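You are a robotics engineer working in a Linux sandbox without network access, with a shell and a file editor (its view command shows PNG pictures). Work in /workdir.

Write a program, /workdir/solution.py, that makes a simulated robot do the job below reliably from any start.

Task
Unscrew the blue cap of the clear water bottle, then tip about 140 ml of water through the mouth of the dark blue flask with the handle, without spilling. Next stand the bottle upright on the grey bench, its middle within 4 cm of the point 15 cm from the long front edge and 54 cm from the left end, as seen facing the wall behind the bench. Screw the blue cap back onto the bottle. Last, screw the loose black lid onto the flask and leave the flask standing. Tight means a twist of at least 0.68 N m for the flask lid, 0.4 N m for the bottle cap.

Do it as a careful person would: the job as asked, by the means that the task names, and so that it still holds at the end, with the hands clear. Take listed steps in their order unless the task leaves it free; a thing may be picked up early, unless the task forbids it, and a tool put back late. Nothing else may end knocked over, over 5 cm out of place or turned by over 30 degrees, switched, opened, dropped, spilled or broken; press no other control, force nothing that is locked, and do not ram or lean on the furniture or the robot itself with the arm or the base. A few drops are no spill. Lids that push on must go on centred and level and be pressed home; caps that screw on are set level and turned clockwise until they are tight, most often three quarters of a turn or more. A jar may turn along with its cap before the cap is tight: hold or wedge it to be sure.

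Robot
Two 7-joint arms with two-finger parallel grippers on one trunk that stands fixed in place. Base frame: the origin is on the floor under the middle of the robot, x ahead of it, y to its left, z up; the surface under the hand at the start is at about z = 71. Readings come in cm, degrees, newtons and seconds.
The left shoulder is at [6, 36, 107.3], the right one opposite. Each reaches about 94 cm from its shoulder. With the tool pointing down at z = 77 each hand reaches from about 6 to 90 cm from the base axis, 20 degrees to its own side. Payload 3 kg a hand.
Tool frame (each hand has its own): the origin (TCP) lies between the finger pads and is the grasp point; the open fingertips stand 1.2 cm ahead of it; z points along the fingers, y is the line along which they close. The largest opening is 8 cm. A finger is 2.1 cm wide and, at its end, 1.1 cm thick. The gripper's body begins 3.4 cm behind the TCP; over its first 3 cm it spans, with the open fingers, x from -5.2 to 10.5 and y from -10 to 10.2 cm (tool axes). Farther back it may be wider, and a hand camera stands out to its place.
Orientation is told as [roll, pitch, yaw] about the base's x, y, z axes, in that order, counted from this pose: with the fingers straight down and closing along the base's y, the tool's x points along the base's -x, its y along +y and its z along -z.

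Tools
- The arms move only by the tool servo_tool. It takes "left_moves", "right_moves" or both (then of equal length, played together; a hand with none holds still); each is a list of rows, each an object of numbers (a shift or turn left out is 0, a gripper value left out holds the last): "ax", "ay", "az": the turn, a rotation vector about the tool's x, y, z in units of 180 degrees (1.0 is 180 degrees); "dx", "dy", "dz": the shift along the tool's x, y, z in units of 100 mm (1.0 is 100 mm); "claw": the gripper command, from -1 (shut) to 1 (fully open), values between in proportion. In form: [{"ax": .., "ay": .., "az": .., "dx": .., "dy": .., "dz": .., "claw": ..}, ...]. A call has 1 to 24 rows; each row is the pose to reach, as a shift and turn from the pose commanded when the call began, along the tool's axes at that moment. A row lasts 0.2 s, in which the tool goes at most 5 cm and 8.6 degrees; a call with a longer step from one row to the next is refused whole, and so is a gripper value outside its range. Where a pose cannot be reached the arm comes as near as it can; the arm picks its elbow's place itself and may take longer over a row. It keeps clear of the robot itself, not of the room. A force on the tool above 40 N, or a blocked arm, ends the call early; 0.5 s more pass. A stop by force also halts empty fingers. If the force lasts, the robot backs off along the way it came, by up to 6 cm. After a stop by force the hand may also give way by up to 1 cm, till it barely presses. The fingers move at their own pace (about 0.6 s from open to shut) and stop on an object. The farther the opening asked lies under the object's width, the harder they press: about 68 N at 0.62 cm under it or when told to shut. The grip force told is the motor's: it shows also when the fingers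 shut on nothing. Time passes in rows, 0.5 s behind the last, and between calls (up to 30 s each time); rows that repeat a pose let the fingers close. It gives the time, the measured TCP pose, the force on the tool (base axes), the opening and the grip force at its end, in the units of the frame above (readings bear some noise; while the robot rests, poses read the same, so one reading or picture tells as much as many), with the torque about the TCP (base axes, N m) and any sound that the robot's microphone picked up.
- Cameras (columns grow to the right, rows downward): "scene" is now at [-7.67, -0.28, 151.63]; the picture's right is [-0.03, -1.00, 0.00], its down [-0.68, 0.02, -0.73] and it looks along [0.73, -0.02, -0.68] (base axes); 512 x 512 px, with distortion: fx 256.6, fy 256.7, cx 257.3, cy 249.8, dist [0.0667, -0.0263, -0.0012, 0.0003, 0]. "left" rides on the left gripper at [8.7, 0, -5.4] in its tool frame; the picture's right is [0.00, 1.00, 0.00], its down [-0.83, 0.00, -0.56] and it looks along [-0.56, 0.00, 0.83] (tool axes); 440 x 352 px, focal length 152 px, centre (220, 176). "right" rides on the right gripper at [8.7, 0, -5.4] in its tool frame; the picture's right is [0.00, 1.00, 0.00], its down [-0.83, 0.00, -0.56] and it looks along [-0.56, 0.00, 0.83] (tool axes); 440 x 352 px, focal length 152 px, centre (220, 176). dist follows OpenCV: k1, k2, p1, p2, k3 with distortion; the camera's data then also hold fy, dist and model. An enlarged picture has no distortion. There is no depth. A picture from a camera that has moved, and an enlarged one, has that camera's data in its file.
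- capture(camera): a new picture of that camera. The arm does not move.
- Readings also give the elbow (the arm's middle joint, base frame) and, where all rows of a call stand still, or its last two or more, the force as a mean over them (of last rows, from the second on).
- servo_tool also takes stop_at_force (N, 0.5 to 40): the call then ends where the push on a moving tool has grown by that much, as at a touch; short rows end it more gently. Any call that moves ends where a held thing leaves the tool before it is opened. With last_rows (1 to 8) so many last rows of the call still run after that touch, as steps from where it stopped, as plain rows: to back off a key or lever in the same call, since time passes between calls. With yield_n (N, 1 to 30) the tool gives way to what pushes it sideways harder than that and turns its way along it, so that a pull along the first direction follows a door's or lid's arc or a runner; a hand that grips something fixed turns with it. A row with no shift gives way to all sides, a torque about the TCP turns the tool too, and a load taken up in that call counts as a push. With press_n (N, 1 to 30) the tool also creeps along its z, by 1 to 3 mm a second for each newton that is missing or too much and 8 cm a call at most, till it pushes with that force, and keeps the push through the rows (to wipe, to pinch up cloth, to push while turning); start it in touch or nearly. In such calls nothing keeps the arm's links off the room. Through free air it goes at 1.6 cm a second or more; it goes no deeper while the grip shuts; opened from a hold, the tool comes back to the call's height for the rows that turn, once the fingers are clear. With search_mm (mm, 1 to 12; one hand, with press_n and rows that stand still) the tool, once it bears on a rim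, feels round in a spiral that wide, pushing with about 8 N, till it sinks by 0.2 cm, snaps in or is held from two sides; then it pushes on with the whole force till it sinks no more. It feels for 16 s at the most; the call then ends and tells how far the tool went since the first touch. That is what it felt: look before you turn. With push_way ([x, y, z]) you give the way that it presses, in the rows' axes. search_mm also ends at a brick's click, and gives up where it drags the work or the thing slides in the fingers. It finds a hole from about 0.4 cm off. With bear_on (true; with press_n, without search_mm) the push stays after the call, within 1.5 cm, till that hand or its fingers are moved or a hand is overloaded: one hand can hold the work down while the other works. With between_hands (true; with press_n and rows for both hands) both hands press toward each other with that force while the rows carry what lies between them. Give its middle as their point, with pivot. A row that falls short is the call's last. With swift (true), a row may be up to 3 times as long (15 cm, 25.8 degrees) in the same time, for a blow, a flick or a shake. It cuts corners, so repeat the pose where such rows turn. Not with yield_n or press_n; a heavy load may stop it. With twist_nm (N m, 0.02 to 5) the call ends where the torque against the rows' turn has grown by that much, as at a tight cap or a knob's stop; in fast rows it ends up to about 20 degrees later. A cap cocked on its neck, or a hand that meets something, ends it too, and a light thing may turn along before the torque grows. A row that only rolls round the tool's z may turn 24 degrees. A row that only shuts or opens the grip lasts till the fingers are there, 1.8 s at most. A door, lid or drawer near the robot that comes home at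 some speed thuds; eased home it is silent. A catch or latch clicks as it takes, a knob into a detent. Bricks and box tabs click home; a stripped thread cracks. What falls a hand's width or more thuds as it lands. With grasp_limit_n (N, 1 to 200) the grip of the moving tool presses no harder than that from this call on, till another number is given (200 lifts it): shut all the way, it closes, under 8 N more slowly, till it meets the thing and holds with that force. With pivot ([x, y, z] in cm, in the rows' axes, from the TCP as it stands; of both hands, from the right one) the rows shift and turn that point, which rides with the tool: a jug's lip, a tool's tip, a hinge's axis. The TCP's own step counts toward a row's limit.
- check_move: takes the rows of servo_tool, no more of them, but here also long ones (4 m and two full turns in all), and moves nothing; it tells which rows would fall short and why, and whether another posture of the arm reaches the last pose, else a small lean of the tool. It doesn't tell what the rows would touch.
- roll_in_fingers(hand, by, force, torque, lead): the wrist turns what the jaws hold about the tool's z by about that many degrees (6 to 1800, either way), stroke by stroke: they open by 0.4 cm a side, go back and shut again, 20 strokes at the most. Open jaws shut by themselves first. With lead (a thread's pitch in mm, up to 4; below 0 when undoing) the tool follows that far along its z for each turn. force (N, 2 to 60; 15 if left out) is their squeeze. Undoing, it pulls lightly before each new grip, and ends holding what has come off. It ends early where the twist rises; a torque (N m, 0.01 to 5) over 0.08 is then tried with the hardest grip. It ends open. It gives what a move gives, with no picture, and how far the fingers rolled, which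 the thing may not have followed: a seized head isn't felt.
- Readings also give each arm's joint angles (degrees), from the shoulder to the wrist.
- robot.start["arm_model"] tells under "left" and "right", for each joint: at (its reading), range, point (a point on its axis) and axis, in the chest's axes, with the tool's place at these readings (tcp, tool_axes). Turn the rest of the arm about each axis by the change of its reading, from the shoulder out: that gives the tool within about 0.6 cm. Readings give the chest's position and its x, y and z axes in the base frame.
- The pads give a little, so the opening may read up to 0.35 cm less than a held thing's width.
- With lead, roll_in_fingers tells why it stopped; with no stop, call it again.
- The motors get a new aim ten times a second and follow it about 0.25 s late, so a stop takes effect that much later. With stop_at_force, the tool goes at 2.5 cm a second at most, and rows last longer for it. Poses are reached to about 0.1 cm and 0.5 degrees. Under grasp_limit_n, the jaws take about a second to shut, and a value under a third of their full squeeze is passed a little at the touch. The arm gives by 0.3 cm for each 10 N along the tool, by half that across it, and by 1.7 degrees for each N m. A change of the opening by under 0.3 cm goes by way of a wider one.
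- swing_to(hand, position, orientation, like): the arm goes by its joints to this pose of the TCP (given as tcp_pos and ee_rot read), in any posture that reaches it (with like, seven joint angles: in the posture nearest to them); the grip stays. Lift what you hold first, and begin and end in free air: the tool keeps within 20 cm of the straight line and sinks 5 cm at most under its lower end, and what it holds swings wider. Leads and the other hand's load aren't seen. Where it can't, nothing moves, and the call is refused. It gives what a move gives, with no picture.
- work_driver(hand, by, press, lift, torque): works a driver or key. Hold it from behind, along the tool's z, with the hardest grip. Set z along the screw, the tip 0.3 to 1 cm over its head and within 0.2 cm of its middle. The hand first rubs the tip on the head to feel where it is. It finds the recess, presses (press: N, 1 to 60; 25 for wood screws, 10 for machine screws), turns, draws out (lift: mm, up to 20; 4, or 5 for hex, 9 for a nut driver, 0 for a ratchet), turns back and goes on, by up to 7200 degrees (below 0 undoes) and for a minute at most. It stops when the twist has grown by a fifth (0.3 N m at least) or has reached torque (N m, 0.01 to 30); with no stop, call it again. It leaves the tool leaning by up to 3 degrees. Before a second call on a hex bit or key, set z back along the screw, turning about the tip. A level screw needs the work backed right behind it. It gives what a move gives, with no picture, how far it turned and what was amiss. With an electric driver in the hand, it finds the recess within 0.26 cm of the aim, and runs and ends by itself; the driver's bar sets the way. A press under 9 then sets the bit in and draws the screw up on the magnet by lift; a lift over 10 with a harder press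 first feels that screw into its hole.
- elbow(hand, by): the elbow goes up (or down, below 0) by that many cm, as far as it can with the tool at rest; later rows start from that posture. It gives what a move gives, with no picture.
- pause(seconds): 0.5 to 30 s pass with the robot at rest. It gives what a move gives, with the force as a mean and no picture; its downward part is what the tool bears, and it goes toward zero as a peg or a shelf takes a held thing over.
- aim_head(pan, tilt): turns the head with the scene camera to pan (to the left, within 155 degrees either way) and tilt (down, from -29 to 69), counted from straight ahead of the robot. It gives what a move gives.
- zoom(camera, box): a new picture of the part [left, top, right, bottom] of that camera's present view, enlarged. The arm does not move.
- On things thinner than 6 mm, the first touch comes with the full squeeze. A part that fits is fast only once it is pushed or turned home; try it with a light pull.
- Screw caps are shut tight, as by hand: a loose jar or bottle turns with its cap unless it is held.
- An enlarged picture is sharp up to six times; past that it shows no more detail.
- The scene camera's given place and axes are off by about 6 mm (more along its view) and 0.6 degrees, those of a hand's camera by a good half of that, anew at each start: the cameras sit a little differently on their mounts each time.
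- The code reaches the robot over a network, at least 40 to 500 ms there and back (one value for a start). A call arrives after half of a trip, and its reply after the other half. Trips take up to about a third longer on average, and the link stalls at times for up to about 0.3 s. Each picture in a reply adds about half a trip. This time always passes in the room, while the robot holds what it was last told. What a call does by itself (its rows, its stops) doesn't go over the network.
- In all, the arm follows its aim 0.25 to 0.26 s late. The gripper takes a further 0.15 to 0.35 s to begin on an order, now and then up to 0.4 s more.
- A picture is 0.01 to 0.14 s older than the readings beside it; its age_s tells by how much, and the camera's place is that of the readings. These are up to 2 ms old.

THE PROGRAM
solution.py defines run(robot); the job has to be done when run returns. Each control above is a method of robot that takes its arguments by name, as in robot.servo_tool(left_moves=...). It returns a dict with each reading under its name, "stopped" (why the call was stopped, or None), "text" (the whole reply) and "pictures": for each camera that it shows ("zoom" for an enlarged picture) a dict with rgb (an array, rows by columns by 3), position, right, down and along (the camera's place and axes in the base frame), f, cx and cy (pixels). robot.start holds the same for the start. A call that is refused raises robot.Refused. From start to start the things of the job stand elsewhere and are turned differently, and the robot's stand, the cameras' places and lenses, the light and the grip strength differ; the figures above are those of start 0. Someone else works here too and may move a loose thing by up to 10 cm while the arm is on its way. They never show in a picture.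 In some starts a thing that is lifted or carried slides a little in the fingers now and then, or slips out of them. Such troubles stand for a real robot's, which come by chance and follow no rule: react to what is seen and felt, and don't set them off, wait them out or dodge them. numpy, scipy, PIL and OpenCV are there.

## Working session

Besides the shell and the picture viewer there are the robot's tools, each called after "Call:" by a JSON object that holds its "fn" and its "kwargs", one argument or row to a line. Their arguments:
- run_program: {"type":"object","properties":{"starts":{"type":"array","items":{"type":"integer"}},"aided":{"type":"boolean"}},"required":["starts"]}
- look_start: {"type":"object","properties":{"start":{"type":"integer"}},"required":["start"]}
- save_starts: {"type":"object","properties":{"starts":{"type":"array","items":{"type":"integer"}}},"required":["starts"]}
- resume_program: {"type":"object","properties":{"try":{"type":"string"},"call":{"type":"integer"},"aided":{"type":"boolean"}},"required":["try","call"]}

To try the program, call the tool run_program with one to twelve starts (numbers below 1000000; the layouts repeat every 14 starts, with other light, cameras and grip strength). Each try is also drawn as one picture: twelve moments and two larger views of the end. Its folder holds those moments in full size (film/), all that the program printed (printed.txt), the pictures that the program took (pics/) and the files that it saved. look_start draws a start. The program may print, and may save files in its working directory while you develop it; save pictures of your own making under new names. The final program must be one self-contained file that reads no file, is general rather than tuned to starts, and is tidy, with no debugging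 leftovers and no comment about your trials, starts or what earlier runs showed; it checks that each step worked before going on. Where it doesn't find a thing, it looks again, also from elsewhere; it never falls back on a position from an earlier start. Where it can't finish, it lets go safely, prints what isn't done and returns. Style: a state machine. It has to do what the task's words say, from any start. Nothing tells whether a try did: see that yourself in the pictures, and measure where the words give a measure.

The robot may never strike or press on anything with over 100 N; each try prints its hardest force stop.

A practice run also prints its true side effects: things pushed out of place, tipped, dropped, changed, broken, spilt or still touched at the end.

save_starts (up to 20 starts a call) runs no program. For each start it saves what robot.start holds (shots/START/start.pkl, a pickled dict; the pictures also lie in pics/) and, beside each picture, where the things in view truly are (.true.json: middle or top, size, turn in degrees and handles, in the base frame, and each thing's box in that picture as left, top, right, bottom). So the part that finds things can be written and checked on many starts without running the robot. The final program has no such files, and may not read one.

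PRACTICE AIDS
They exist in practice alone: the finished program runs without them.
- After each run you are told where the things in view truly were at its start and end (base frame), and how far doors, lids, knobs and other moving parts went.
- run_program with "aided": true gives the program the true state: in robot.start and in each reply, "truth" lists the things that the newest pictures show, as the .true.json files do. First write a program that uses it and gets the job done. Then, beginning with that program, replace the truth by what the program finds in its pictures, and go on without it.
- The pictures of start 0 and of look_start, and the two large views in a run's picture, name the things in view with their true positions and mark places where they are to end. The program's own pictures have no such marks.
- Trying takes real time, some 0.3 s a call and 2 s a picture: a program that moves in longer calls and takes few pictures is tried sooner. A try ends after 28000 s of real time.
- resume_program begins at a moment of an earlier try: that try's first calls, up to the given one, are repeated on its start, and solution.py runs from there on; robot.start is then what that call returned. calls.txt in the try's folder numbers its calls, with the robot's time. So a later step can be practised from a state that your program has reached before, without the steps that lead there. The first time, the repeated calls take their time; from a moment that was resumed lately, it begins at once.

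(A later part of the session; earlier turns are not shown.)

```bash
cd /workdir && cat > dev/lg.sh <<'EOF'
#!/bin/bash
# lg.sh run pattern [width]
grep -E "$2" /workdir/runs/$1/log.txt | cut -c1-${3:-150}
EOF
ls runs/010_start1; sed -n '/take_lid\|see lid/,$p' runs/010_start1/log.txt | tail -48 | grep -v "^  File\|^    " | cut -c1-190; echo; tail -40 runs/010_start2/log.txt | grep "^[0-9]\|see" | cut -c1-130;  echo; tail -24 runs/010_start6/log.txt | grep "^[0-9]\|see" | cut -c1-190
```

```text
calls.txt
film
film.png
log.txt
pics
printed.txt
solution.py
trace.pkl
down [-0.07,0.28,0.50] tilt 1 yaw -59.0 tcp [0.03,0.10,3.06] [-0.7, -1.5, 2.9] 0.05 6.78
grip [-0.07,0.18,0.50] tilt 1 yaw -59.0 tcp [0.03,0.10,3.06] [-0.7, -1.5, 2.9] 0.05 6.78
73 t128  R9 pres=6 twis=0.2 [54.47,-6.80,91.03] y45 l0.7 F[0.7,-0.9,5.7] T0.02 g6.78/58 
turn [0.13,0.18,0.50] tilt 0 yaw -144.0 tcp [0.00,0.08,3.03] [0.7, -0.9, 5.7] 0.02 6.78
75 t131  R9 pres=6 twis=0.2 [54.20,-6.77,90.98] y-40 l0.6 F[-0.5,-1.0,4.9] T-0.05 g6.78/58 
turn [-0.17,-0.02,0.50] tilt 0 yaw 131.0 tcp [-0.27,0.11,2.98] [-0.5, -1.0, 4.9] -0.05 6.78
77 t133  R1  [54.17,-6.79,90.97] y-40 l0.6 F[-0.18,-0.23,0.26] T-0.02 g8.00/0 
free [-0.17,-0.02,0.50] tilt 0 yaw 131.0 tcp [-0.30,0.09,2.97] [-0.1, 0.2, 0.3] -0.02 8.0
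   least_lean 0
79 t137 screw_down>grip_anew R13  [54.66,-6.61,90.73] y212 l0.9 F[-0.5,0.1,-0.2] T0.00 g8.00/0 
80 t138 screw_down>grip_anew R3  [54.47,-6.90,90.46] y211 l0.3 F[0.2,-0.3,-0.8] T0.00 g8.00/0 
81 t140 screw_down>grip_anew R1 gras=200.0 [54.45,-6.89,90.41] y211 l0.2 F[-0.04,0.23,-0.11] T0.02 g7.13/58 
82 t144 screw_down R14 pres=6 twis=0.2 [54.48,-6.83,90.31] y71 l0.2 F[0.3,0.8,5.3] T0.06 g7.13/58 
83 t147 screw_down R13 pres=6 twis=0.2 [54.49,-6.89,90.26] y-59 l0.2 F[0.3,0.2,5.5] T0.03 g7.13/58 
84 t149 screw_down>grip_anew R1  [54.49,-6.91,90.26] y-59 l0.3 F[0.11,0.41,0.36] T-0.02 g8.00/0 
85 t152 screw_down>grip_anew R10  [54.42,-6.80,90.12] y122 l0.4 F[0.2,0.5,-0.4] T-0.04 g8.00/0 
86 t153 screw_down>grip_anew R3  [54.51,-6.87,90.18] y121 l0.3 F[-0.3,0.2,0.5] T-0.04 g8.00/0 
87 t155 screw_down>grip_anew R1 gras=200.0 [54.50,-6.88,90.18] y121 l0.3 F[-0.25,0.05,-0.02] T-0.01 g7.16/58 
88 t159 screw_down R18 pres=6 twis=0.2 [54.40,-6.89,90.05] y-59 l0.3 F[-0.3,0.0,5.8] T0.08 g7.16/58 
89 t161 screw_down>grip_anew R1  [54.38,-6.90,90.04] y-59 l0.3 F[0.06,-0.11,0.5] T-0.04 g7.99/0 
90 t164 screw_down>grip_anew R10  [54.57,-6.86,89.77] y122 l0.4 F[0.7,0.3,-0.4] T-0.03 g7.99/0 
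91 t165 screw_down>grip_anew R3  [54.47,-6.87,90.13] y121 l0.1 F[0.2,0.2,0.6] T0.00 g7.99/0 
92 t167 screw_down>grip_anew R1 gras=200.0 [54.47,-6.88,90.12] y121 l0.1 F[0.06,-0.18,0.09] T0.01 g7.15/58 
93 t172 screw_down R18 pres=6 twis=0.2 [54.58,-6.85,90.06] y-59 l0.1 F[0.7,-0.5,5.2] T-0.01 g7.15/58 
94 t173 screw_down>grip_anew R1  [54.56,-6.87,90.03] y-60 l0.1 F[0.39,0.13,-0.14] T0.00 g7.99/0 
95 t176 screw_down>grip_anew R10  [54.33,-6.88,89.81] y122 l0.4 F[0.6,0.1,-0.4] T-0.02 g7.99/0 
96 t178 screw_down>grip_anew R3  [54.47,-6.92,90.04] y121 l0.1 F[0.0,-0.6,-0.6] T-0.03 g7.99/0 
97 t179 screw_down>grip_anew R1 gras=200.0 [54.47,-6.92,90.04] y121 l0.1 F[0.26,-0.01,-0.08] T0.02 g6.88/58 
98 t184 screw_down R19 pres=6 twis=0.2 [54.61,-6.67,89.99] y-59 l1.2 F[1.4,1.3,5.7] T0.05 g6.88/57 
99 t186 screw_down>grip_anew R1  [54.63,-6.63,89.99] y-59 l1.2 F[-0.17,0.08,0.0] T-0.01 g7.99/0 
100 t188 screw_down>grip_anew R10  [54.12,-7.27,89.57] y121 l2.1 F[0.5,-1.1,0.6] T-0.01 g7.99/0 
101 t190 screw_down>grip_anew R3  [54.48,-6.91,90.05] y121 l0.2 F[0.6,1.0,0.1] T-0.04 g7.99/0 
102 t192 screw_down>grip_anew R1 gras=200.0 [54.47,-6.91,90.05] y121 l0.2 F[-0.11,-0.05,0.11] T-0.02 g7.05/57 
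103 t196 screw_down R19 pres=6 twis=0.2 [54.50,-6.82,90.04] y-59 l0.2 F[-1.1,-0.6,6.2] T0.01 g7.05/58 
104 t198 screw_down R1  [54.47,-6.83,90.03] y-59 l0.2 F[0.19,0.02,0.13] T0.01 g7.99/0 
105 t200 screw_down R4  [54.46,-6.83,96.87] y-59 l0.2 F[-0.2,0.7,1.0] T0.01 g7.99/0 
Traceback (most recent call last):
IndexError: list index out of range


71 t108 screw_down>grip_anew R13  [49.63,-1.24,90.11] y219 l0.5 F[-0.5,0.4,0.5] T0.00 g8.03/0 
72 t110 screw_down>grip_anew R3  [49.14,-1.46,90.35] y218 l0.2 F[-0.7,-0.4,-0.6] T-0.01 g8.03/0 
73 t112 screw_down>grip_anew R1 gras=200.0 [49.14,-1.46,90.36] y218 l0.2 F[-0.08,-0.07,-0.01] T-0.01 g7.07/68 
74 t115 screw_down R14 pres=6 twis=0.2 [49.32,-1.52,90.36] y78 l0.2 F[-1.3,-1.3,5.5] T0.01 g7.07/68 
75 t118 screw_down R13 pres=6 twis=0.2 [49.14,-1.56,90.32] y-51 l0.4 F[-1.2,0.6,5.4] T0.01 g7.07/68 
76 t120 screw_down>grip_anew R1  [49.11,-1.58,90.31] y-51 l0.4 F[-0.13,0.07,0.22] T0.02 g7.99/0 
77 t123 screw_down>grip_anew R10  [49.38,-1.42,90.04] y129 l0.4 F[0.0,-0.7,-0.2] T-0.02 g7.99/0 
78 t124 screw_down>grip_anew R3  [49.22,-1.51,90.31] y128 l0.4 F[-0.3,-0.2,0.0] T0.01 g7.99/0 
79 t126 screw_down>grip_anew R1 gras=200.0 [49.24,-1.50,90.26] y128 l0.4 F[-0.07,-0.26,0.11] T0.03 g7.05/68 
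80 t130 screw_down R18 pres=6 twis=0.2 [49.22,-1.47,90.26] y-52 l0.5 F[-0.1,-2.3,7.9] T0.09 g7.05/68 
81 t132 screw_down>grip_anew R1  [49.21,-1.48,90.26] y-52 l0.4 F[-0.01,-0.12,0.14] T0.02 g8.00/0 
82 t135 screw_down>grip_anew R10  [49.22,-1.54,89.88] y129 l0.1 F[0.1,-0.1,0.3] T-0.05 g8.00/0 
83 t136 screw_down>grip_anew R3  [49.11,-1.55,90.08] y128 l0.2 F[0.8,-0.2,0.8] T0.00 g8.00/0 
84 t138 screw_down>grip_anew R1 gras=200.0 [49.13,-1.54,90.07] y129 l0.4 F[-0.09,-0.12,0.21] T0.02 g7.11/67 
85 t142 screw_down R18 pres=6 twis=0.2 [49.39,-1.52,90.07] y-52 l0.6 F[1.0,-0.8,6.8] T0.05 g7.11/69 
86 t144 screw_down>grip_anew R1  [49.36,-1.53,90.05] y-52 l0.6 F[0.0,-0.06,0.17] T-0.02 g8.04/0 
87 t147 screw_down>grip_anew R10  [48.85,-1.48,89.75] y130 l0.6 F[-1.0,-1.0,-0.4] T0.03 g8.04/0 
88 t148 screw_down>grip_anew R3  [49.34,-1.45,90.11] y128 l0.1 F[0.8,0.6,0.4] T-0.01 g8.04/0 
89 t150 screw_down>grip_anew R1 gras=200.0 [49.39,-1.47,90.13] y128 l0.1 F[-0.19,-0.21,0.28] T0.00 g7.09/68 
90 t154 screw_down R18 pres=6 twis=0.2 [49.04,-1.59,90.13] y-52 l0.1 F[-0.1,0.6,6.4] T0.04 g7.09/68 
91 t156 screw_down>grip_anew R1  [49.02,-1.60,90.13] y-52 l0.1 F[0.15,0.01,0.07] T0.01 g8.03/0 
92 t158 screw_down>grip_anew R10  [49.44,-1.44,89.78] y129 l0.2 F[0.4,0.5,0.3] T-0.01 g8.03/0 
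93 t160 screw_down>grip_anew R3  [49.20,-1.37,90.16] y128 l0.2 F[-1.1,-0.5,-0.6] T0.00 g8.03/0 
94 t162 screw_down>grip_anew R1 gras=200.0 [49.20,-1.38,90.15] y128 l0.2 F[0.0,-0.09,-0.07] T0.03 g7.11/68 
95 t166 screw_down R18 pres=6 twis=0.2 [49.26,-1.59,90.14] y-52 l0.4 F[0.2,-0.7,7.4] T-0.02 g7.11/68 
96 t167 screw_down R1  [49.24,-1.60,90.14] y-52 l0.4 F[0.27,0.24,0.2] T-0.01 g7.98/0 
97 t169 screw_down R4  [49.18,-1.61,96.75] y-52 l0.4 F[-0.2,0.0,-0.4] T0.04 g7.98/0 

77 t117  R1  [49.07,-1.69,90.75] y-14 l4.8 F[0.71,-0.43,0.01] T-0.01 g8.01/0 
79 t121 screw_down>grip_anew R15  [48.78,-1.86,90.46] y103 l4.4 F[-0.1,-0.6,-0.3] T0.02 g8.01/0 
80 t125 screw_down>grip_anew R15  [49.10,-1.69,90.56] y219 l4.3 F[0.4,-0.1,-0.4] T0.03 g8.01/0 
81 t126 screw_down>grip_anew R3  [49.20,-1.78,90.37] y218 l0.3 F[0.4,0.3,0.1] T0.00 g8.01/0 
82 t128 screw_down>grip_anew R1 gras=200.0 [49.15,-1.77,90.36] y218 l0.3 F[-0.31,0.52,0.09] T-0.01 g6.80/67 
83 t132 screw_down R14 pres=6 twis=0.2 [49.21,-1.79,90.22] y78 l0.4 F[-2.9,-0.7,4.8] T0.01 g6.80/68 
84 t135 screw_down R13 pres=6 twis=0.2 [49.15,-1.82,90.05] y-52 l0.3 F[-1.2,1.2,5.5] T0.03 g6.80/68 
85 t136 screw_down>grip_anew R1  [49.13,-1.81,90.05] y-51 l0.2 F[-0.11,0.33,-0.02] T-0.02 g8.02/0 
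86 t139 screw_down>grip_anew R9  [49.35,-1.86,89.78] y129 l0.1 F[1.1,0.5,-0.4] T0.02 g8.02/0 
87 t140 screw_down>grip_anew R3  [49.14,-1.87,90.16] y128 l0.0 F[-0.2,0.6,0.3] T0.00 g8.02/0 
88 t142 screw_down>grip_anew R1 gras=200.0 [49.15,-1.87,90.17] y128 l0.0 F[0.14,-0.05,0.24] T-0.04 g6.76/66 
89 t144 screw_down R18 pres=6 twis=0.2 [49.03,-1.84,90.10] y56 l0.1 F[-1.3,1.1,-1.0] T-0.48 g6.76/66 STOP9 
90 t145 screw_down R1  [49.07,-1.82,90.11] y54 l0.1 F[-1.8,-1.6,1.5] T0.34 g6.76/66 
91 t146 screw_down R1  [49.07,-1.82,90.11] y51 l0.3 F[-2.9,-2.0,0.9] T0.68 g6.76/67 
92 t147 screw_down R1  [49.02,-1.82,90.10] y49 l0.2 F[-2.5,-0.3,0.7] T0.84 g6.76/66 
93 t148 screw_down R1  [49.03,-1.81,90.10] y47 l0.2 F[-1.5,-0.1,-0.2] T0.68 g6.75/66 
94 t149 screw_down R1  [49.04,-1.80,90.10] y45 l0.3 F[-1.8,0.5,0.3] T0.96 g6.75/66 
95 t150 screw_down R1  [49.03,-1.80,90.10] y44 l0.3 F[-0.68,-0.29,0.02] T0.00 g8.00/0 
96 t152 screw_down R4  [49.12,-1.78,97.09] y44 l0.3 F[0.2,0.5,1.1] T-0.01 g8.00/0 
   97 z29 see lid [49.30,-1.60,88.09] s0.80 a0.0 yaw 169.0 tilt 0 ERR [0.10,0.10,-0.01]
```

```bash
cd /workdir/dev; ls; wc -l p0_head.py p1_vision.py p2_hand.py p3_job.py dbg.py; cat build.sh; cat p0_head.py
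```

```text
build.sh
core0.py
dbg.py
e1.py
e2.py
e3.py
e4.py
k1.py
k2.py
k3.py
k4.py
kin.py
lg.sh
mall.sh
mock0.py
mock1.py
p0_head.py
p1_vision.py
p2_hand.py
p3_job.py
p3_job_v1.txt
set9.pkl
set9.py
sh.py
t1.py
t2.py
t3.py
t4.py
t5.py
t6.py
t7.py
t9.py
t9a.py
t9b.py
t9c.py
t9d.py
t9e.py
x1.py
xcore.py
  125 p0_head.py
  225 p1_vision.py
  131 p2_hand.py
  700 p3_job.py
   75 dbg.py
 1256 total
#!/bin/bash
cd /workdir/dev; cat p0_head.py p1_vision.py p2_hand.py p3_job.py "$@" > ../solution.py; python3 -m py_compile ../solution.py; rm -rf ../__pycache__
"""Open a water bottle, pour from it into a flask, and close both again.

The left hand holds the bottle and the flask from the side. The right hand works the cap and the
lid from above, and its camera does the fine measuring. Lengths are in cm, angles in degrees.
"""
from collections import Counter, namedtuple
from contextlib import suppress
from itertools import product

import cv2
import numpy as np
from scipy.optimize import least_squares
from scipy.spatial.transform import Rotation

POUR_ML = 140.0
GOAL_FROM_FRONT, GOAL_FROM_LEFT = 15.0, 54.0
BENCH = 71.0

UP = np.array([0.0, 0.0, 1.0])
DOWN = np.diag([-1.0, 1.0, -1.0])           # the tool's axes with the fingers straight down
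SHOULDER = np.array([6.0, -36.0, 107.3])    # of the right arm


# ---------------------------------------------------------------- geometry

def unit(v):
    v = np.asarray(v, float)
    return v / np.linalg.norm(v, axis=-1, keepdims=True)


def rot(axis, degrees):
    return Rotation.from_rotvec(unit(axis) * np.radians(degrees)).as_matrix()


def heading(degrees):
    a = np.radians(degrees)
    return np.stack([np.cos(a), np.sin(a), np.zeros_like(a)], axis=-1)


def bearing(v):
    return float(np.degrees(np.arctan2(v[1], v[0])))


def wrap(degrees, middle=0.0):
    return (degrees - middle + 180.0) % 360.0 - 180.0 + middle


def apart(a, b):
    """The distance of two points as seen from above."""
    return float(np.hypot(a[0] - b[0], a[1] - b[1]))


def at_height(p, z):
    return np.array([p[0], p[1], z])


def from_above(yaw, lean=0.0):
    """Tool axes with the fingers down, leaning toward yaw; the camera looks that way."""
    return rot(UP, yaw) @ rot([0, 1, 0], -lean) @ DOWN


def from_side(yaw, roll=0.0):
    """Tool axes with the fingers level and pointing to yaw; unrolled, the camera is on top."""
    return rot(heading(yaw), roll) @ np.column_stack([UP, heading(yaw - 90), heading(yaw)])


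def yaw_of(R):
    """The yaw of a tool that comes from above."""
    return bearing(R[:, 1]) - 90.0


def swivel(p, R):
    """How far the right hand is turned from looking away from its shoulder."""
    return wrap(yaw_of(R) - bearing(p - SHOULDER), 45.0)


def in_reach(p, R):
    """Whether the right arm is long enough for this pose."""
    to_wrist = p - 20.7 * R[:, 2] - SHOULDER
    along = to_wrist @ R[:, 2]
    return np.hypot(along, np.linalg.norm(to_wrist - along * R[:, 2]) - 8.8) < 70.3


def drawn_in(p, R):
    """The point p, drawn toward the right shoulder as far as the arm needs."""
    while not in_reach(p, R) and apart(p, SHOULDER) > 40:
        p = p - 0.5 * heading(bearing(p - SHOULDER))
    return p


def stroke(p, lean):
    """The least and the greatest yaw of the right hand, leaning so, as it turns a thing at p."""
    away = bearing(p - SHOULDER)
    if lean == 0:
        return (away - 90, away + 180) if in_reach(p + UP, from_above(away)) else (away, away)
    half = max([0] + [y for y in range(0, 71, 5) if in_reach(p + UP, from_above(away + y, lean))])
    return max(away - half, lean - 50.0), away + half      # any lower, and the wrist nears the left arm


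def least_lean(points):
    """The least lean that leaves the right hand a long stroke at all these points, or None."""
    spans = {lean: min(np.ptp(stroke(p, lean)) for p in points) for lean in (0, 20, 30, 40, 48)}
    lean = max(spans, key=lambda lean: min(spans[lean], 110))
    return lean if spans[lean] >= 70 else None


# The open hand as balls (x, y, z, radius) in its tool frame.
HAND_BALLS = np.array([(0, y, 0.2, 1.1) for y in (-4.5, 4.5)] + [(0, y, -2.3, 1.3) for y in (-5.3, 5.3)]
                      + [(0, y, z, 3.0) for y in (-7.4, -3.7, 0, 3.7, 7.4) for z in (-6.2, -8.5)]
                      + [(8.9, 0, -6, 2.0), (5.5, 0, -8, 1.3), (0, 0, -14, 6.0), (0, 0, -20, 6.0)])


def clearance(p, R, posts):
    """The least gap between the open hand and upright posts, each given as (top, radius)."""
    balls = p + HAND_BALLS[:, :3] @ R.T
    gaps = [np.hypot(np.maximum(np.linalg.norm((balls - top)[:, :2], axis=1) - radius, 0),
                     np.maximum(balls[:, 2] - top[2], 0)) - HAND_BALLS[:, 3] for top, radius in posts]
    return float(np.min(gaps))


def eased(steps):
    """Shares of a way that is this many full steps long, with a gentle start and end."""
    count = np.arange(int(steps) + 3)
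    sizes = np.minimum(np.minimum(count + 1, len(count) - count), 3)
    return np.cumsum(sizes) / sizes.sum()
```

```bash
cd /workdir/dev; cat p2_hand.py; cat dbg.py
```

```text
# ---------------------------------------------------------------- moving

class Setback(Exception):
    """A step did not work out, and is to be tried anew."""


class Stuck(Exception):
    """The job can't go on."""


class Rig:
    """The robot, with its latest readings and its cameras."""

    def __init__(self, robot):
        self.robot, self.now = robot, robot.start
        self.lenses = dict(robot.start['pictures'])
        self.mounts = {camera: np.zeros(6) for camera in self.lenses}
        self.hands = {side: Hand(self, side) for side in ('left', 'right')}

    def call(self, control, **arguments):
        reply = getattr(self.robot, control)(**arguments)
        if 'left_tcp_pos' in reply:
            self.now = reply
        return reply

    def aim_head(self, pan, tilt):
        self.call('aim_head', pan=pan, tilt=tilt)
        self.lenses['scene'] = self.call('capture', camera='scene')['pictures']['scene']

    def look(self, camera, point, radius):
        """An enlarged view of a ball of this radius round the point."""
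        lens = self.lenses[camera]
        position, axes = camera_of(lens) if camera == 'scene' else self.hands[camera].camera()
        d = (point - position) @ axes
        depth = max(d[2], 1.0)
        size = np.array(lens['rgb'].shape[1::-1], float)
        half = size * np.clip(lens['f'] * radius * np.linalg.norm(d) / depth ** 2 / size[1], 1 / 12, 1 / 2)
        middle = np.clip(np.array([lens['cx'], lens['cy']]) + lens['f'] * d[:2] / depth, half, size - half)
        reply = self.call('zoom', camera=camera, box=[int(v) for v in np.r_[middle - half, middle + half]])
        return View(reply['pictures']['zoom'], self.mounts[camera])


class Hand:
    """One arm, moved to poses (TCP, tool axes) in the base frame."""

    def __init__(self, rig, side):
        self.rig, self.side = rig, side
        (p, R), (position, axes) = self.pose(), camera_of(rig.lenses[side])
        self.camera_in_tool = R.T @ (position - p), R.T @ axes

    def read(self, name):
        return self.rig.now[f'{self.side}_{name}']

    def pose(self):
        turn = Rotation.from_euler('xyz', self.read('ee_rot'), degrees=True).as_matrix()
        return np.array(self.read('tcp_pos')), turn @ DOWN

    def camera(self):
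        p, R = self.pose()
        return p + R @ self.camera_in_tool[0], R @ self.camera_in_tool[1]

    def holds(self, least, most):
        return least < self.read('finger_gap') < most and self.read('grip_force') > 5

    def weight(self):
        """What the hand bore, in N, over the standing rows of the latest call."""
        return -self.read('mean force')[2]

    def play(self, poses, gap=None, **options):
        """Goes through the poses; tells whether the stop that the options ask for came first."""
        p0, R0 = self.pose()
        for part in np.array_split(np.arange(len(poses)), -(-len(poses) // 24)):
            rows = []
            for p, R in (poses[i] for i in part):
                values = np.r_[R0.T @ (p - p0) / 10, Rotation.from_matrix(R0.T @ R).as_rotvec() / np.pi]
                rows.append(dict(zip(('dx', 'dy', 'dz', 'ax', 'ay', 'az'), map(float, values))))
                if gap is not None:
                    rows[-1]['claw'] = gap / 4 - 1
            stopped = self.rig.call('servo_tool', **{f'{self.side}_moves': rows}, **options)['stopped']
            if stopped and not {'stop_at_force', 'twist_nm', 'search_mm'} & set(options):
                raise Setback(stopped)
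            if stopped:
                return True
            p0, R0 = poses[part[-1]]
        return False

    def move(self, p=None, R=None, step=4.5, **options):
        """Goes straight to a pose; the right hand turns the way that its wrist allows."""
        p0, R0 = self.pose()
        p, R = p0 if p is None else p, R0 if R is None else R
        spin = 0.0
        if self.side == 'right':
            spin = swivel(p, R) - swivel(p0, R0) + wrap(bearing(p - SHOULDER) - bearing(p0 - SHOULDER))
        rest = Rotation.from_matrix(rot(UP, -spin) @ R @ R0.T).as_rotvec()
        steps = max(np.linalg.norm(p - p0) / step, (abs(spin) + np.degrees(np.linalg.norm(rest))) / 8)
        stopped = self.play([(p0 + (p - p0) * s, rot(UP, spin * s) @ Rotation.from_rotvec(rest * s).as_matrix() @ R0)
                             for s in eased(steps)], **options)
        if not stopped and np.linalg.norm(self.pose()[0] - p) > max(0.8, step / 2):
            raise Setback(f'the {self.side} hand fell short of its aim')
        return stopped

    def shift(self, by, **options):
        return self.move(self.pose()[0] + by, **options)

    def rise(self, height):
        p, R = self.pose()
        if p[2] < height - 0.5:
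            self.move(drawn_in(at_height(p, height), R) if self.side == 'right' else at_height(p, height))

    def travel(self, p, R, height):
        """Goes to a pose over the things on the bench, at this height or more."""
        self.rise(height)
        if p[2] < height - 0.5:
            above = at_height(p, height)
            self.move(drawn_in(above, R) if self.side == 'right' else above, R)
        self.move(p, R)

    def turn(self, centre, degrees, rise=0.0, pace=8.0, **options):
        """Turns about the upright line through centre, counter-clockwise as seen from above."""
        p0, R0 = self.pose()
        count = int(abs(degrees) / (pace if R0[2, 2] < -0.999 else min(pace, 8.0))) + 1
        turns = [(rot(UP, degrees * s), rise * s) for s in np.arange(1, count + 1) / count]
        return self.play([(centre + T @ (p0 - centre) + h * UP, T @ R0) for T, h in turns], **options)

    def open(self, gap=8.0):
        self.play([self.pose()], gap=gap)

    def shut(self, force=200.0):
        self.play([self.pose()], gap=0.0, grasp_limit_n=force)


# ======== development only
import time as _time, traceback as _tb, sys as _sys, pickle as _pk
np.set_printoptions(precision=2, suppress=True, linewidth=200, legacy='1.25')
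_S = dict(n=0, T={}, t0=_time.time(), zoom=0, trace=[], t=0, job=None, short=[], hard=0)
_log = open('log.txt', 'w')
_print = print
def _L(*a):
    _print(*a, file=_log, flush=True)
def print(*a, **k):
    _L(*a); _S['short'].append('#%d ' % _S['n'] + ' '.join(map(str, a))[:130])
def _v(x): return '[' + ','.join('%.2f' % v for v in x) + ']'
_call = Rig.call
def _who():
    w = [f.name for f in _tb.extract_stack()[:-2] if f.name in Job.__dict__ and f.name != 'run']
    return '>'.join(w[:1] + w[1:][-1:])
def _dbg_call(self, control, **a):
    try:
        r = _call(self, control, **a)
    except Exception as e:
        print('REFUSED', control, str(e)[:300]); raise
    _S['n'] += 1; _S['zoom'] += control == 'zoom'
    _S['T'].update({t['name']: t for t in r.get('truth', [])})
    if control in ('servo_tool', 'pause'):
        _S['t'] = r['time_s']
        s = 'right' if 'right_moves' in a else 'left'; h = self.hands[s]; R = h.pose()[1]
        o = ' '.join('%s=%s' % (k[:4], v) for k, v in a.items() if not k.endswith('moves') and k != 'push_way')
        ang = 'y%.0f l%.1f' % (wrap(yaw_of(R), 90), np.degrees(np.arccos(min(-R[2, 2], 1)))) if s == 'right' else 'az%.0f t%.1f' % (bearing(R[:, 2]), np.degrees(np.arccos(np.clip(R[2, 0], -1, 1))))
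        known = ('time_s', 'left_', 'right_', 'chest', 'head pan', 'left joints allow', 'right joints allow', 'stops so far')
        ex = [l[:190] for l in r['text'].split('\n') if not l.startswith(known) and not l.startswith('stopped in')]
        st = r['stopped']
        st = '' if not st else 'STOP' + st[15:17] if ('changed by as much' in st or 'torque grew' in st) else 'STOP ' + st[11:160]
        _L('%d t%.0f %s %s%d %s' % (_S['n'], r['time_s'], _who(), s[0].upper(), len(a.get(s + '_moves', [])), o), _v(r[s + '_tcp_pos']), ang, 'F' + str(r.get(s + '_mean force', r[s + '_ft_force'])).replace(' ', ''), 'T%.2f' % r[s + '_ft_torque'][2], 'g%.2f/%.0f' % (r[s + '_finger_gap'], r[s + '_grip_force']), st, *ex)
        _S['trace'].append(dict(n=_S['n'], who=_who(), q={k: r[k + '_joint angles'] for k in ('left', 'right')}))
        for l in ex:
            if l and 'search_mm' not in a: _S['short'].append('#%d %s' % (_S['n'], l[-90:]))
    return r
Rig.call = _dbg_call
_bf = best_fit
def best_fit(view, shape, guesses, **o):
    f = _bf(view, shape, guesses, **o)
    name, dz = {RIM: ('flask', 8.5), LID: ('flask lid', -1.8), CAP: ('bottle cap', .7), CAPPED: ('bottle cap', .7), RING: ('water bottle', 10)}[shape]
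    t = _S['T'].get(name); e = ''; X = None
    if t:
        X = np.array(t['centre']) + dz * o.get('axis', UP) - (2.1 * heading(t['yaw']) if shape is RIM else 0)
        e = 'yaw %s tilt %s' % (t['yaw'], t['tilt']) + (' ERR %s' % _v(f.place - X) if f else ' true ' + _v(X))
    j = _S['job']
    if f and shape is RING and 'axis' in o:
        p, R = j.left.pose(); e += ' inleft ' + _v(R.T @ (f.place - p))
    if f and 'hinge' in o:
        p, R = j.right.pose(); e += ' inright ' + _v(R.T @ (f.place - p))
    _L('   %d z%d see %s' % (_S['n'], _S['zoom'], NAMES[shape]), '%s s%.2f a%.1f' % (_v(f.place), f.share, np.degrees(np.arccos(min(f.axis[2], 1)))) if f else 'NONE', e)
    _S['trace'].append(dict(n=_S['n'], zoom=_S['zoom'], who=_who(), name=NAMES[shape], guesses=guesses, options=o, fit=f and tuple(f), true=X, mount=j.rig.mounts['right'], left=j.left.pose(), right=j.right.pose()))
    return f
def _loud(name):
    f = globals()[name]
    def g(*a, **k):
        r = f(*a, **k); _L('  ', name, r); return r
    globals()[name] = g
for _n in ('mount_error', 'handle_bearing', 'bench_corner', 'least_lean'): _loud(_n)
_sd = Job.screw_down
def _screw(self, c):
    ok = _sd(self, c); seat = self.places[c.seat]
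    T = [l.split(' T')[1][:5] for l in open('log.txt') if 'screw_down R1 ' in l and ' T' in l]
    print('screwed', NAMES[c.alone], ok, 'T', T[-2], 'off', _v(self.places[c.placed] - seat - c.tight * UP)); return ok
Job.screw_down = _screw
def _body(job): job.run()
def run(robot):
    try:
        _S['job'] = Job(robot); _body(_S['job'])
    except Exception:
        _L(_tb.format_exc()); _S['short'].append(_tb.format_exc()[-500:])
    _pk.dump(_S['trace'], open('trace.pkl', 'wb'))
    _print('\n'.join(_S['short'][-22:])); _print('sim', int(_S['t']), 'real', int(_time.time() - _S['t0']))
```

```bash
cd /workdir/dev; sed -n 1,380p p3_job.py
```

```text
# ---------------------------------------------------------------- the job

STANDING = {RIM: BENCH + 17.0, LID: BENCH, CAPPED: BENCH + 23.35, RING: BENCH + 21.5, CAP: BENCH + 1.4}
NAMES = {RIM: 'flask', LID: 'lid', CAPPED: 'bottle', RING: 'open bottle', CAP: 'cap'}
RIGHT_OVERHEAD, LEFT_OVERHEAD = BENCH + 28.5, BENCH + 37.0      # the hands pass over everything here
LOOKOUTS = [{'left': (52, 54, 116), 'right': (48, -32, 114)},
            {'left': (42, 36, 120), 'right': (58, -14, 118)},
            {'left': (60, 68, 112), 'right': (38, -42, 112)}]
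LEFT_ASIDE = np.array([54.0, 46.0, LEFT_OVERHEAD])

BOTTLE_YAW, POUR_YAW, FLASK_YAW = -70.0, -55.0, -65.0           # the ways that the left fingers point
BOTTLE_GRIP_HEIGHT, FLASK_GRIP_HEIGHT, BOTTLE_LIFT = 10.0, 12.5, 3.0
BODY_WIDTH = (5.3, 7.0)                                         # the fingers' gap on the bottle or the flask
RING_TO_MOUTH, NECK_RADIUS, PITCH = 1.5, 1.3, 0.3
NEWTONS_PER_ML, ML_PER_DEGREE = 0.00981, 22.0
# At each tilt of the bottle, how far its lip stays before and above the middle of the flask's mouth.
LIP_TILT = (0.0, 30.0, 55.0, 70.0, 80.0, 87.0, 95.0, 110.0)
LIP_BACK = (15.0, 10.0, 4.5, 0.8, 0.4, 0.3, 0.3, 0.3)
LIP_HEIGHT = (9.0, 8.5, 6.5, 4.2, 2.8, 1.9, 1.6, 1.6)

# A thing that screws on: its shape alone and in place, and the shape of its seat; its height over the
# seat when set on and when tight; the TCP's height over it; the fingers' gaps; the twist to be reached.
Closure = namedtuple('Closure', 'alone placed seat set_on tight grip width opening twist')
BOTTLE_CAP = Closure(CAP, CAPPED, RING, 2.15, 1.85, -0.15, (2.7, 3.6), 4.6, 0.58)
FLASK_LID = Closure(LID, LID, RIM, 0.4, 0.05, 2.0, (6.4, 7.4), 8.0, 0.95)

OPEN, POUR, STAND, RECAP, CLOSE = STEPS = (
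    'unscrew the cap', 'pour the water', 'stand the bottle at its place', 'screw the cap back on',
    'screw the lid onto the flask')


class Job:
    """The state machine: each state is a method that returns the next state, or None at the end."""

    def __init__(self, robot):
        self.rig = Rig(robot)
        self.left, self.right = self.rig.hands['left'], self.rig.hands['right']
        self.places = {}            # where each shape was last seen
        self.top = CAPPED           # the shape that the top of the bottle shows
        self.handle = None          # the bearing of the flask's handle
        self.goal = None            # where the bottle is to stand
        self.work_spot = None       # where both hands can work on the flask
        self.lean = 0               # of the right hand against what it holds
        self.in_right = None        # the held thing in the right tool frame: (place, axis)
        self.ring_in_left = None    # the ring of the held bottle in the left tool frame
        self.squeeze = 30.0         # on the soft bottle
        self.full_weight = None     # of the bottle before the pour
        self.last_tilt = None       # the farthest that the bottle has been tipped
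        self.poured = None          # in ml, once the pour is over
        self.done = set()

    # ------------------------------------------------------------ finding things

    def see(self, shape, reach, camera='right', near=None, share=None):
        """Looks for a shape near where it was, and notes its place. Returns the view, or None."""
        near = self.places[shape] if near is None else near
        view = self.rig.look(camera, near, shape.circles[0][0] + reach)
        rough = camera != 'right' or reach > 5
        found = best_fit(view, shape, ([] if rough else [near]) + search(view, shape, near, reach),
                         share=share or (min(shape.share, 0.63) if rough else shape.share),
                         pinch=self.left.pose()[1][:, 1] if shape is RING else None)
        if found is None or abs(found.place[2] - near[2]) > (3.0 if rough else 1.5):
            return None
        ray = found.place - view.position
        self.places[shape] = view.position + ray * (near[2] - view.position[2]) / ray[2] if rough else found.place
        return view

    def measure(self, shape):
        """A close look with the right camera, and a wider one if the thing isn't there: its place."""
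        if not (self.see(shape, 2.5) or (self.see(shape, 13) and self.see(shape, 2.5))):
            self.locate(shape)
            raise Setback(f'the {NAMES[shape]} was not where it had been')
        return self.places[shape]

    def locate(self, shape):
        """Searches the bench for a standing shape, with each camera and from several places."""
        middle = np.array([62.0, 2.0, STANDING[shape]])
        if self.see(shape, 40, 'scene', middle):
            return
        for lookout in LOOKOUTS:
            self.go_to_lookout(lookout)
            if any(self.see(shape, 40, camera, middle) for camera in ('scene', 'right', 'left')):
                return
        raise Stuck(f'the {NAMES[shape]} is nowhere to be seen')

    def go_to_lookout(self, lookout):
        """Takes the right hand up and aside, and the left one too if it isn't at work."""
        self.right.travel(np.array(lookout['right'], float), from_above(0), RIGHT_OVERHEAD)
        if self.left.pose()[1][2, 2] < -0.9:
            self.left.travel(np.array(lookout['left'], float), DOWN, LEFT_OVERHEAD)

    def watch(self, shape, yaw, height, short=2.0):
        """Takes the right hand to where its camera, looking toward yaw, sees the shape from above."""
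        R = from_above(yaw)
        self.right.travel(drawn_in(self.places[shape] + height * UP - short * heading(yaw), R), R, RIGHT_OVERHEAD)
        return self.measure(shape)

    def find_handle(self, yaw):
        views = []
        for turn in (0, -70, 60):
            mouth = self.watch(RIM, yaw + turn, 16)
            views.append(self.rig.look('right', mouth - 3 * UP, 10))
            self.handle = handle_bearing(views, mouth)
            if self.handle is not None:
                return
        raise Setback("the flask's handle was not seen")

    def bottle(self):
        return self.places[self.top]

    def posts(self, flask=False):
        """The things that are in a hand's way."""
        posts = [(at_height(self.bottle(), STANDING[CAPPED]), 3.3)]
        if flask:
            posts += [(self.places[RIM], 3.3), (self.places[RIM] + 5.6 * heading(self.handle) - 1.3 * UP, 1.8)]
        return posts

    # ------------------------------------------------------------ taking things and letting them go

    def reach_down(self, shape, R, grip, heights, force):
        """Takes a standing thing from above, with a look from each height on the way down."""
        place = self.places[shape]
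        self.right.travel(drawn_in(place + (grip + heights[0]) * UP, R), R, RIGHT_OVERHEAD)
        for height in heights[1:] + (0.0,):
            if apart(self.measure(shape), place) > 2.5:
                raise Setback(f'the {NAMES[shape]} has been moved')
            place = self.places[shape]
            aim = place + (grip + height) * UP
            if self.right.move(drawn_in(aim, R) if height else aim, R, step=2.0, stop_at_force=8):
                raise Setback(f'the fingers met something beside the {NAMES[shape]}')
        self.right.shut(force)

    def reach_in(self, shape, R, height, force):
        """Takes a standing thing from the side with the left hand, while the right camera watches."""
        place, way = self.places[shape], R[:, 2]
        self.left.travel(at_height(place - 6 * way, LEFT_OVERHEAD), R, LEFT_OVERHEAD)
        for back in (11.0, 5.5, 0.3):
            if apart(self.measure(shape), place) > (2.0 if back > 10 else 1.0):
                raise Setback(f'the {NAMES[shape]} has been moved')
            place = self.places[shape]
            aim = at_height(place - back * way, BENCH + height)
            if back > 10:
                self.left.move(aim, R)
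            elif self.left.move(aim, R, step=2.0, stop_at_force=8):
                raise Setback(f'the fingers met something beside the {NAMES[shape]}')
        if apart(self.measure(shape), place) > 0.6:
            raise Setback(f'the {NAMES[shape]} has been moved')
        self.left.shut(force)
        if not self.left.holds(*BODY_WIDTH):
            raise Setback(f'the left hand missed the {NAMES[shape]}')

    def free_right(self):
        """Opens the right hand and lifts it clear."""
        self.in_right = None
        if self.right.read('finger_gap') < 7.7:
            self.right.open()
        self.right.rise(RIGHT_OVERHEAD)

    def free_left(self):
        """Opens the left hand, draws it back and takes it aside, once the right one is out of its way."""
        self.ring_in_left = None
        if self.left.read('finger_gap') < 7.7:
            self.left.open()
        p, R = self.left.pose()
        if R[2, 2] < -0.9 or np.linalg.norm(p - LEFT_ASIDE) < 2:
            return
        nearest = min(apart(q, p) for q in (self.bottle(), self.places[RIM]))
        if p[2] < BENCH + 20 and nearest < 9:
            self.left.shift((nearest - 10.5) * R[:, 2], step=2.5)
        if apart(self.right.pose()[0], self.left.pose()[0]) < 25:
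            self.go_to_lookout(LOOKOUTS[0])
        self.left.travel(LEFT_ASIDE, R, LEFT_OVERHEAD)

    def note_held(self, place, axis=UP):
        p, R = self.right.pose()
        self.in_right = R.T @ (place - p) * [1, 0, 1], R.T @ axis

    def held(self):
        """The place and the axis of the thing in the right hand."""
        p, R = self.right.pose()
        return p + R @ self.in_right[0], R @ self.in_right[1]

    def check_held(self, closure):
        """Looks whether the cap or lid has slid or turned in the fingers, and notes it."""
        (place, axis), R = self.held(), self.right.pose()[1]
        view = self.rig.look('right', place, closure.alone.circles[0][0] + 1.8)
        guesses = [place + R @ slide for slide in ([0, 0, 0], [0, 0, 0.6], [0.6, 0, 0], [-0.6, 0, 0])]
        found = best_fit(view, closure.alone, guesses, share=0.5, axis=axis, hinge=R[:, 1])
        if found:
            turned = found.axis @ axis < np.cos(np.radians(5))
            if turned or np.linalg.norm(found.place - place) > 0.35:
                self.note_held(found.place, found.axis if turned else axis)

    def note_ring(self, ring):
        p, R = self.left.pose()
        self.ring_in_left = R.T @ (ring - p)

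    def ring(self):
        p, R = self.left.pose()
        return p + R @ self.ring_in_left

    def check_ring(self, reach=4.0):
        """Looks whether the open bottle has slid in the fingers; tells whether its ring was seen."""
        ring, R = self.ring(), self.left.pose()[1]
        view = self.rig.look('right', ring, reach + 1.8)
        guesses = [ring] + search(view, RING, ring, reach, R.T[[0, 2]], R[:, 0])
        found = best_fit(view, RING, guesses, axis=R[:, 0], pinch=R[:, 1])
        if found:
            self.note_ring(found.place)
        return found is not None

    def bottle_slid(self):
        """How far the bottle is from where the fingers took it."""
        return np.linalg.norm(self.ring_in_left - [STANDING[RING] - BENCH - BOTTLE_GRIP_HEIGHT, 0.0, 0.3])

    # ------------------------------------------------------------ states: getting ready

    def survey(self):
        """Finds the things, and from the bench's corner the bottle's place."""
        self.go_to_lookout(LOOKOUTS[0])
        self.rig.aim_head(2, 45)
        for shape in (CAPPED, RIM, LID):
            self.locate(shape)
        inside = at_height(self.bottle(), BENCH)
        for lookout in LOOKOUTS:
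            self.go_to_lookout(lookout)
            found = bench_corner(self.rig.look('left', inside + [0, 36, 0], 30), inside)
            if found:
                corner, yaw = found
                self.goal = corner + GOAL_FROM_FRONT * heading(yaw) - GOAL_FROM_LEFT * heading(yaw + 90)
                self.work_spot = self.goal - 8.5 * heading(yaw) - 21.0 * heading(yaw + 90)
                self.go_to_lookout(LOOKOUTS[0])
                return self.calibrate
        raise Stuck("the bench's corner is not to be seen")

    def calibrate(self):
        """Learns how the right camera sits on its mount, from four views of the flask's rim."""
        self.rig.mounts['right'] = np.zeros(6)
        away, views, places = bearing(self.places[RIM] - SHOULDER), [], []
        for turn, lean, height, short in ((0, 0, 22, 8), (0, 20, 12, 6), (90, 0, 12, 3), (180, 0, 12, 3)):
            R, mouth = from_above(away + turn, lean), at_height(self.places[RIM], STANDING[RIM])
            self.right.travel(drawn_in(mouth + height * UP - short * heading(away), R), R, RIGHT_OVERHEAD)
            if not views:
                self.measure(RIM)
            views.append(self.see(RIM, 2.5))
            places.append(self.places[RIM])
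            if views[-1] is None:
                raise Setback("the flask's rim was not seen well")
        mount, mouth, misfit = mount_error(views, places)
        if misfit > 4:
            raise Setback('the views of the flask disagree')
        self.rig.mounts['right'], self.places[RIM] = mount, mouth
        return self.move_flask

    def flask_grips(self, spot):
        """The ways to bring the flask to a spot, its handle away from the left hand: (merit, axes, turn)."""
        mouth, shares = self.places[RIM], np.linspace(0, 1, 7)
        away = bearing(mouth - SHOULDER)
        for lean, turn, aside in product((0, 15, 25, 35), range(-90, 181, 10), range(-30, 31, 10)):
            R, by = from_above(away + turn, lean), wrap(FLASK_YAW + aside - self.handle)
            off_handle = abs(wrap(2 * (away + turn + 90 - self.handle))) / 2
            end = turn + by + wrap(away - bearing(spot - SHOULDER))
            low, high = (-80, 80) if lean else (-90, 180)
            if off_handle < 35 or not (low <= turn <= high and low <= end <= high):
                continue
            poses = [(mouth + (spot - mouth) * s - 0.9 * UP, rot(UP, by * s) @ R) for s in shares]
            if all(in_reach(*pose) for pose in poses):
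                gap = min(clearance(*pose, self.posts()) for pose in poses)
                if gap > 1:
                    effort = 0.5 * lean + 0.05 * abs(by) + 0.01 * abs(turn)
                    yield 10 * min(gap, 3) + 0.1 * min(off_handle, 60) - effort, R, by

    def flask_plan(self):
        """A free spot for the flask and the best way there: (spot, axes, turn), or None."""
        mouth = self.places[RIM]
        for shift in sorted(product((0, 3, 6, 9), (0, 3, -3, -6, -9), (0,)), key=np.linalg.norm):
            spot = at_height(self.work_spot + shift, mouth[2])
            path = np.linspace(mouth, spot, 7)[1:]
            if (apart(spot, self.places[LID]) > 14 and apart(spot, self.goal) > 19
                    and all(apart(p, self.places[LID]) > 7.5 and apart(p, self.bottle()) > 11.5 for p in path)):
                best = max(self.flask_grips(spot), key=lambda grip: grip[0], default=None)
                if best:
                    return spot, *best[1:]
        return None

    def move_flask(self):
        """Brings the flask, just clear of the bench, to where both hands can work on it."""
        self.free_right()
        self.free_left()
        self.find_handle(bearing(self.places[RIM] - SHOULDER) + 90)
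        self.see(CAPPED, 13, 'scene')
        self.see(LID, 13, 'scene')
        then = self.hold_flask if RECAP in self.done else self.take_bottle
        plan = self.flask_plan()
        if plan is None or (apart(plan[0], self.places[RIM]) < 2 and abs(wrap(self.handle - FLASK_YAW)) < 40):
            return then
        spot, R, by = plan
        self.reach_down(RIM, R, -0.9, (10.0, 3.5), 40.0)
        if not self.right.holds(*BODY_WIDTH):
            raise Setback('the right hand missed the flask')
        self.note_held(self.places[RIM])
        self.right.shift(0.8 * UP, step=1.0)
        R = rot(UP, by) @ R
        try:
            self.right.move(spot - R @ self.in_right[0] + 0.8 * UP, R, step=2.0)
            self.right.shift(-1.5 * UP, step=0.3, stop_at_force=4)
        finally:
            self.places[RIM] = at_height(self.held()[0], STANDING[RIM])
        self.handle = wrap(self.handle + by)
        self.free_right()
        if apart(self.measure(RIM), spot) > 2:
            raise Setback('the flask did not get to its spot')
        return then

    # ------------------------------------------------------------ states: the bottle

    def bottle_spot(self):
        """The goal, a little nearer to the right arm where that is stretched there."""
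        nearer = np.clip(apart(self.goal, SHOULDER) - 77.0, 0.0, 1.5)
        return self.goal - nearer * heading(bearing(self.goal - SHOULDER))

    def with_bottle(self):
        """Notes how the left hand has gripped the standing bottle; returns what is to be done with it."""
        self.note_ring(at_height(self.measure(self.top), STANDING[RING]))
        if self.poured is None:
            return self.lift_bottle if self.top is RING else self.unscrew_cap
        if apart(self.bottle(), self.goal) > 3:
            return self.stand_bottle
        self.done.add(STAND)
        if self.top is RING:
            return self.set_cap
        return self.inspect if CLOSE in self.done else self.hold_flask

    def take_bottle(self):
        self.free_left()
        self.watch(self.top, BOTTLE_YAW + 180, 11, 8)
        self.reach_in(self.top, from_side(BOTTLE_YAW), BOTTLE_GRIP_HEIGHT, self.squeeze)
        return self.with_bottle()

    def unscrew_cap(self):
        self.free_right()
        top = self.bottle()
        self.lean = least_lean([top, at_height(self.bottle_spot(), top[2])])
        if self.lean is None:
            return self.stand_bottle
        self.take_off(BOTTLE_CAP)
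        self.top, self.places[RING] = RING, at_height(self.bottle(), STANDING[RING])
        self.done.add(OPEN)
        return self.lift_bottle if self.poured is None else self.set_cap

    def lift_bottle(self):
        """Lifts the open bottle a little and weighs it."""
        if not self.left.holds(*BODY_WIDTH):
            return self.take_bottle
        self.left.shift((STANDING[RING] + BOTTLE_LIFT - self.ring()[2]) * UP, step=2.0)
        weight = self.weigh(20)
        if not self.check_ring() or self.bottle_slid() > 1.6 or weight < POUR_ML * NEWTONS_PER_ML / 4:
            print('The bottle does not hang as it was gripped.')
            return self.stand_bottle
        if self.last_tilt is None:
            self.full_weight = weight
        return self.pour

    def pour_pose(self, tilt):
        """The left hand's pose that tilts the bottle so, with its lip on the way to the flask's mouth."""
        R = from_side(POUR_YAW, tilt)
        lip = (self.places[RIM] - np.interp(tilt, LIP_TILT, LIP_BACK) * heading(POUR_YAW - 90)
               + np.interp(tilt, LIP_TILT, LIP_HEIGHT) * UP)
        return lip - R @ (self.ring_in_left + [RING_TO_MOUTH, NECK_RADIUS, 0.0]), R

    def tilt_now(self):
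        axis = self.left.pose()[1][:, 0]
        return float(np.degrees(np.arccos(np.clip(axis[2], -1, 1))))

    def tilt_to(self, tilt, pace=5.0, hold=0):
        """Tilts the bottle by pace degrees a row, and stands still for hold rows."""
        start = self.tilt_now()
        p0, shares = self.left.pose()[0], eased(abs(tilt - start) / pace)
```

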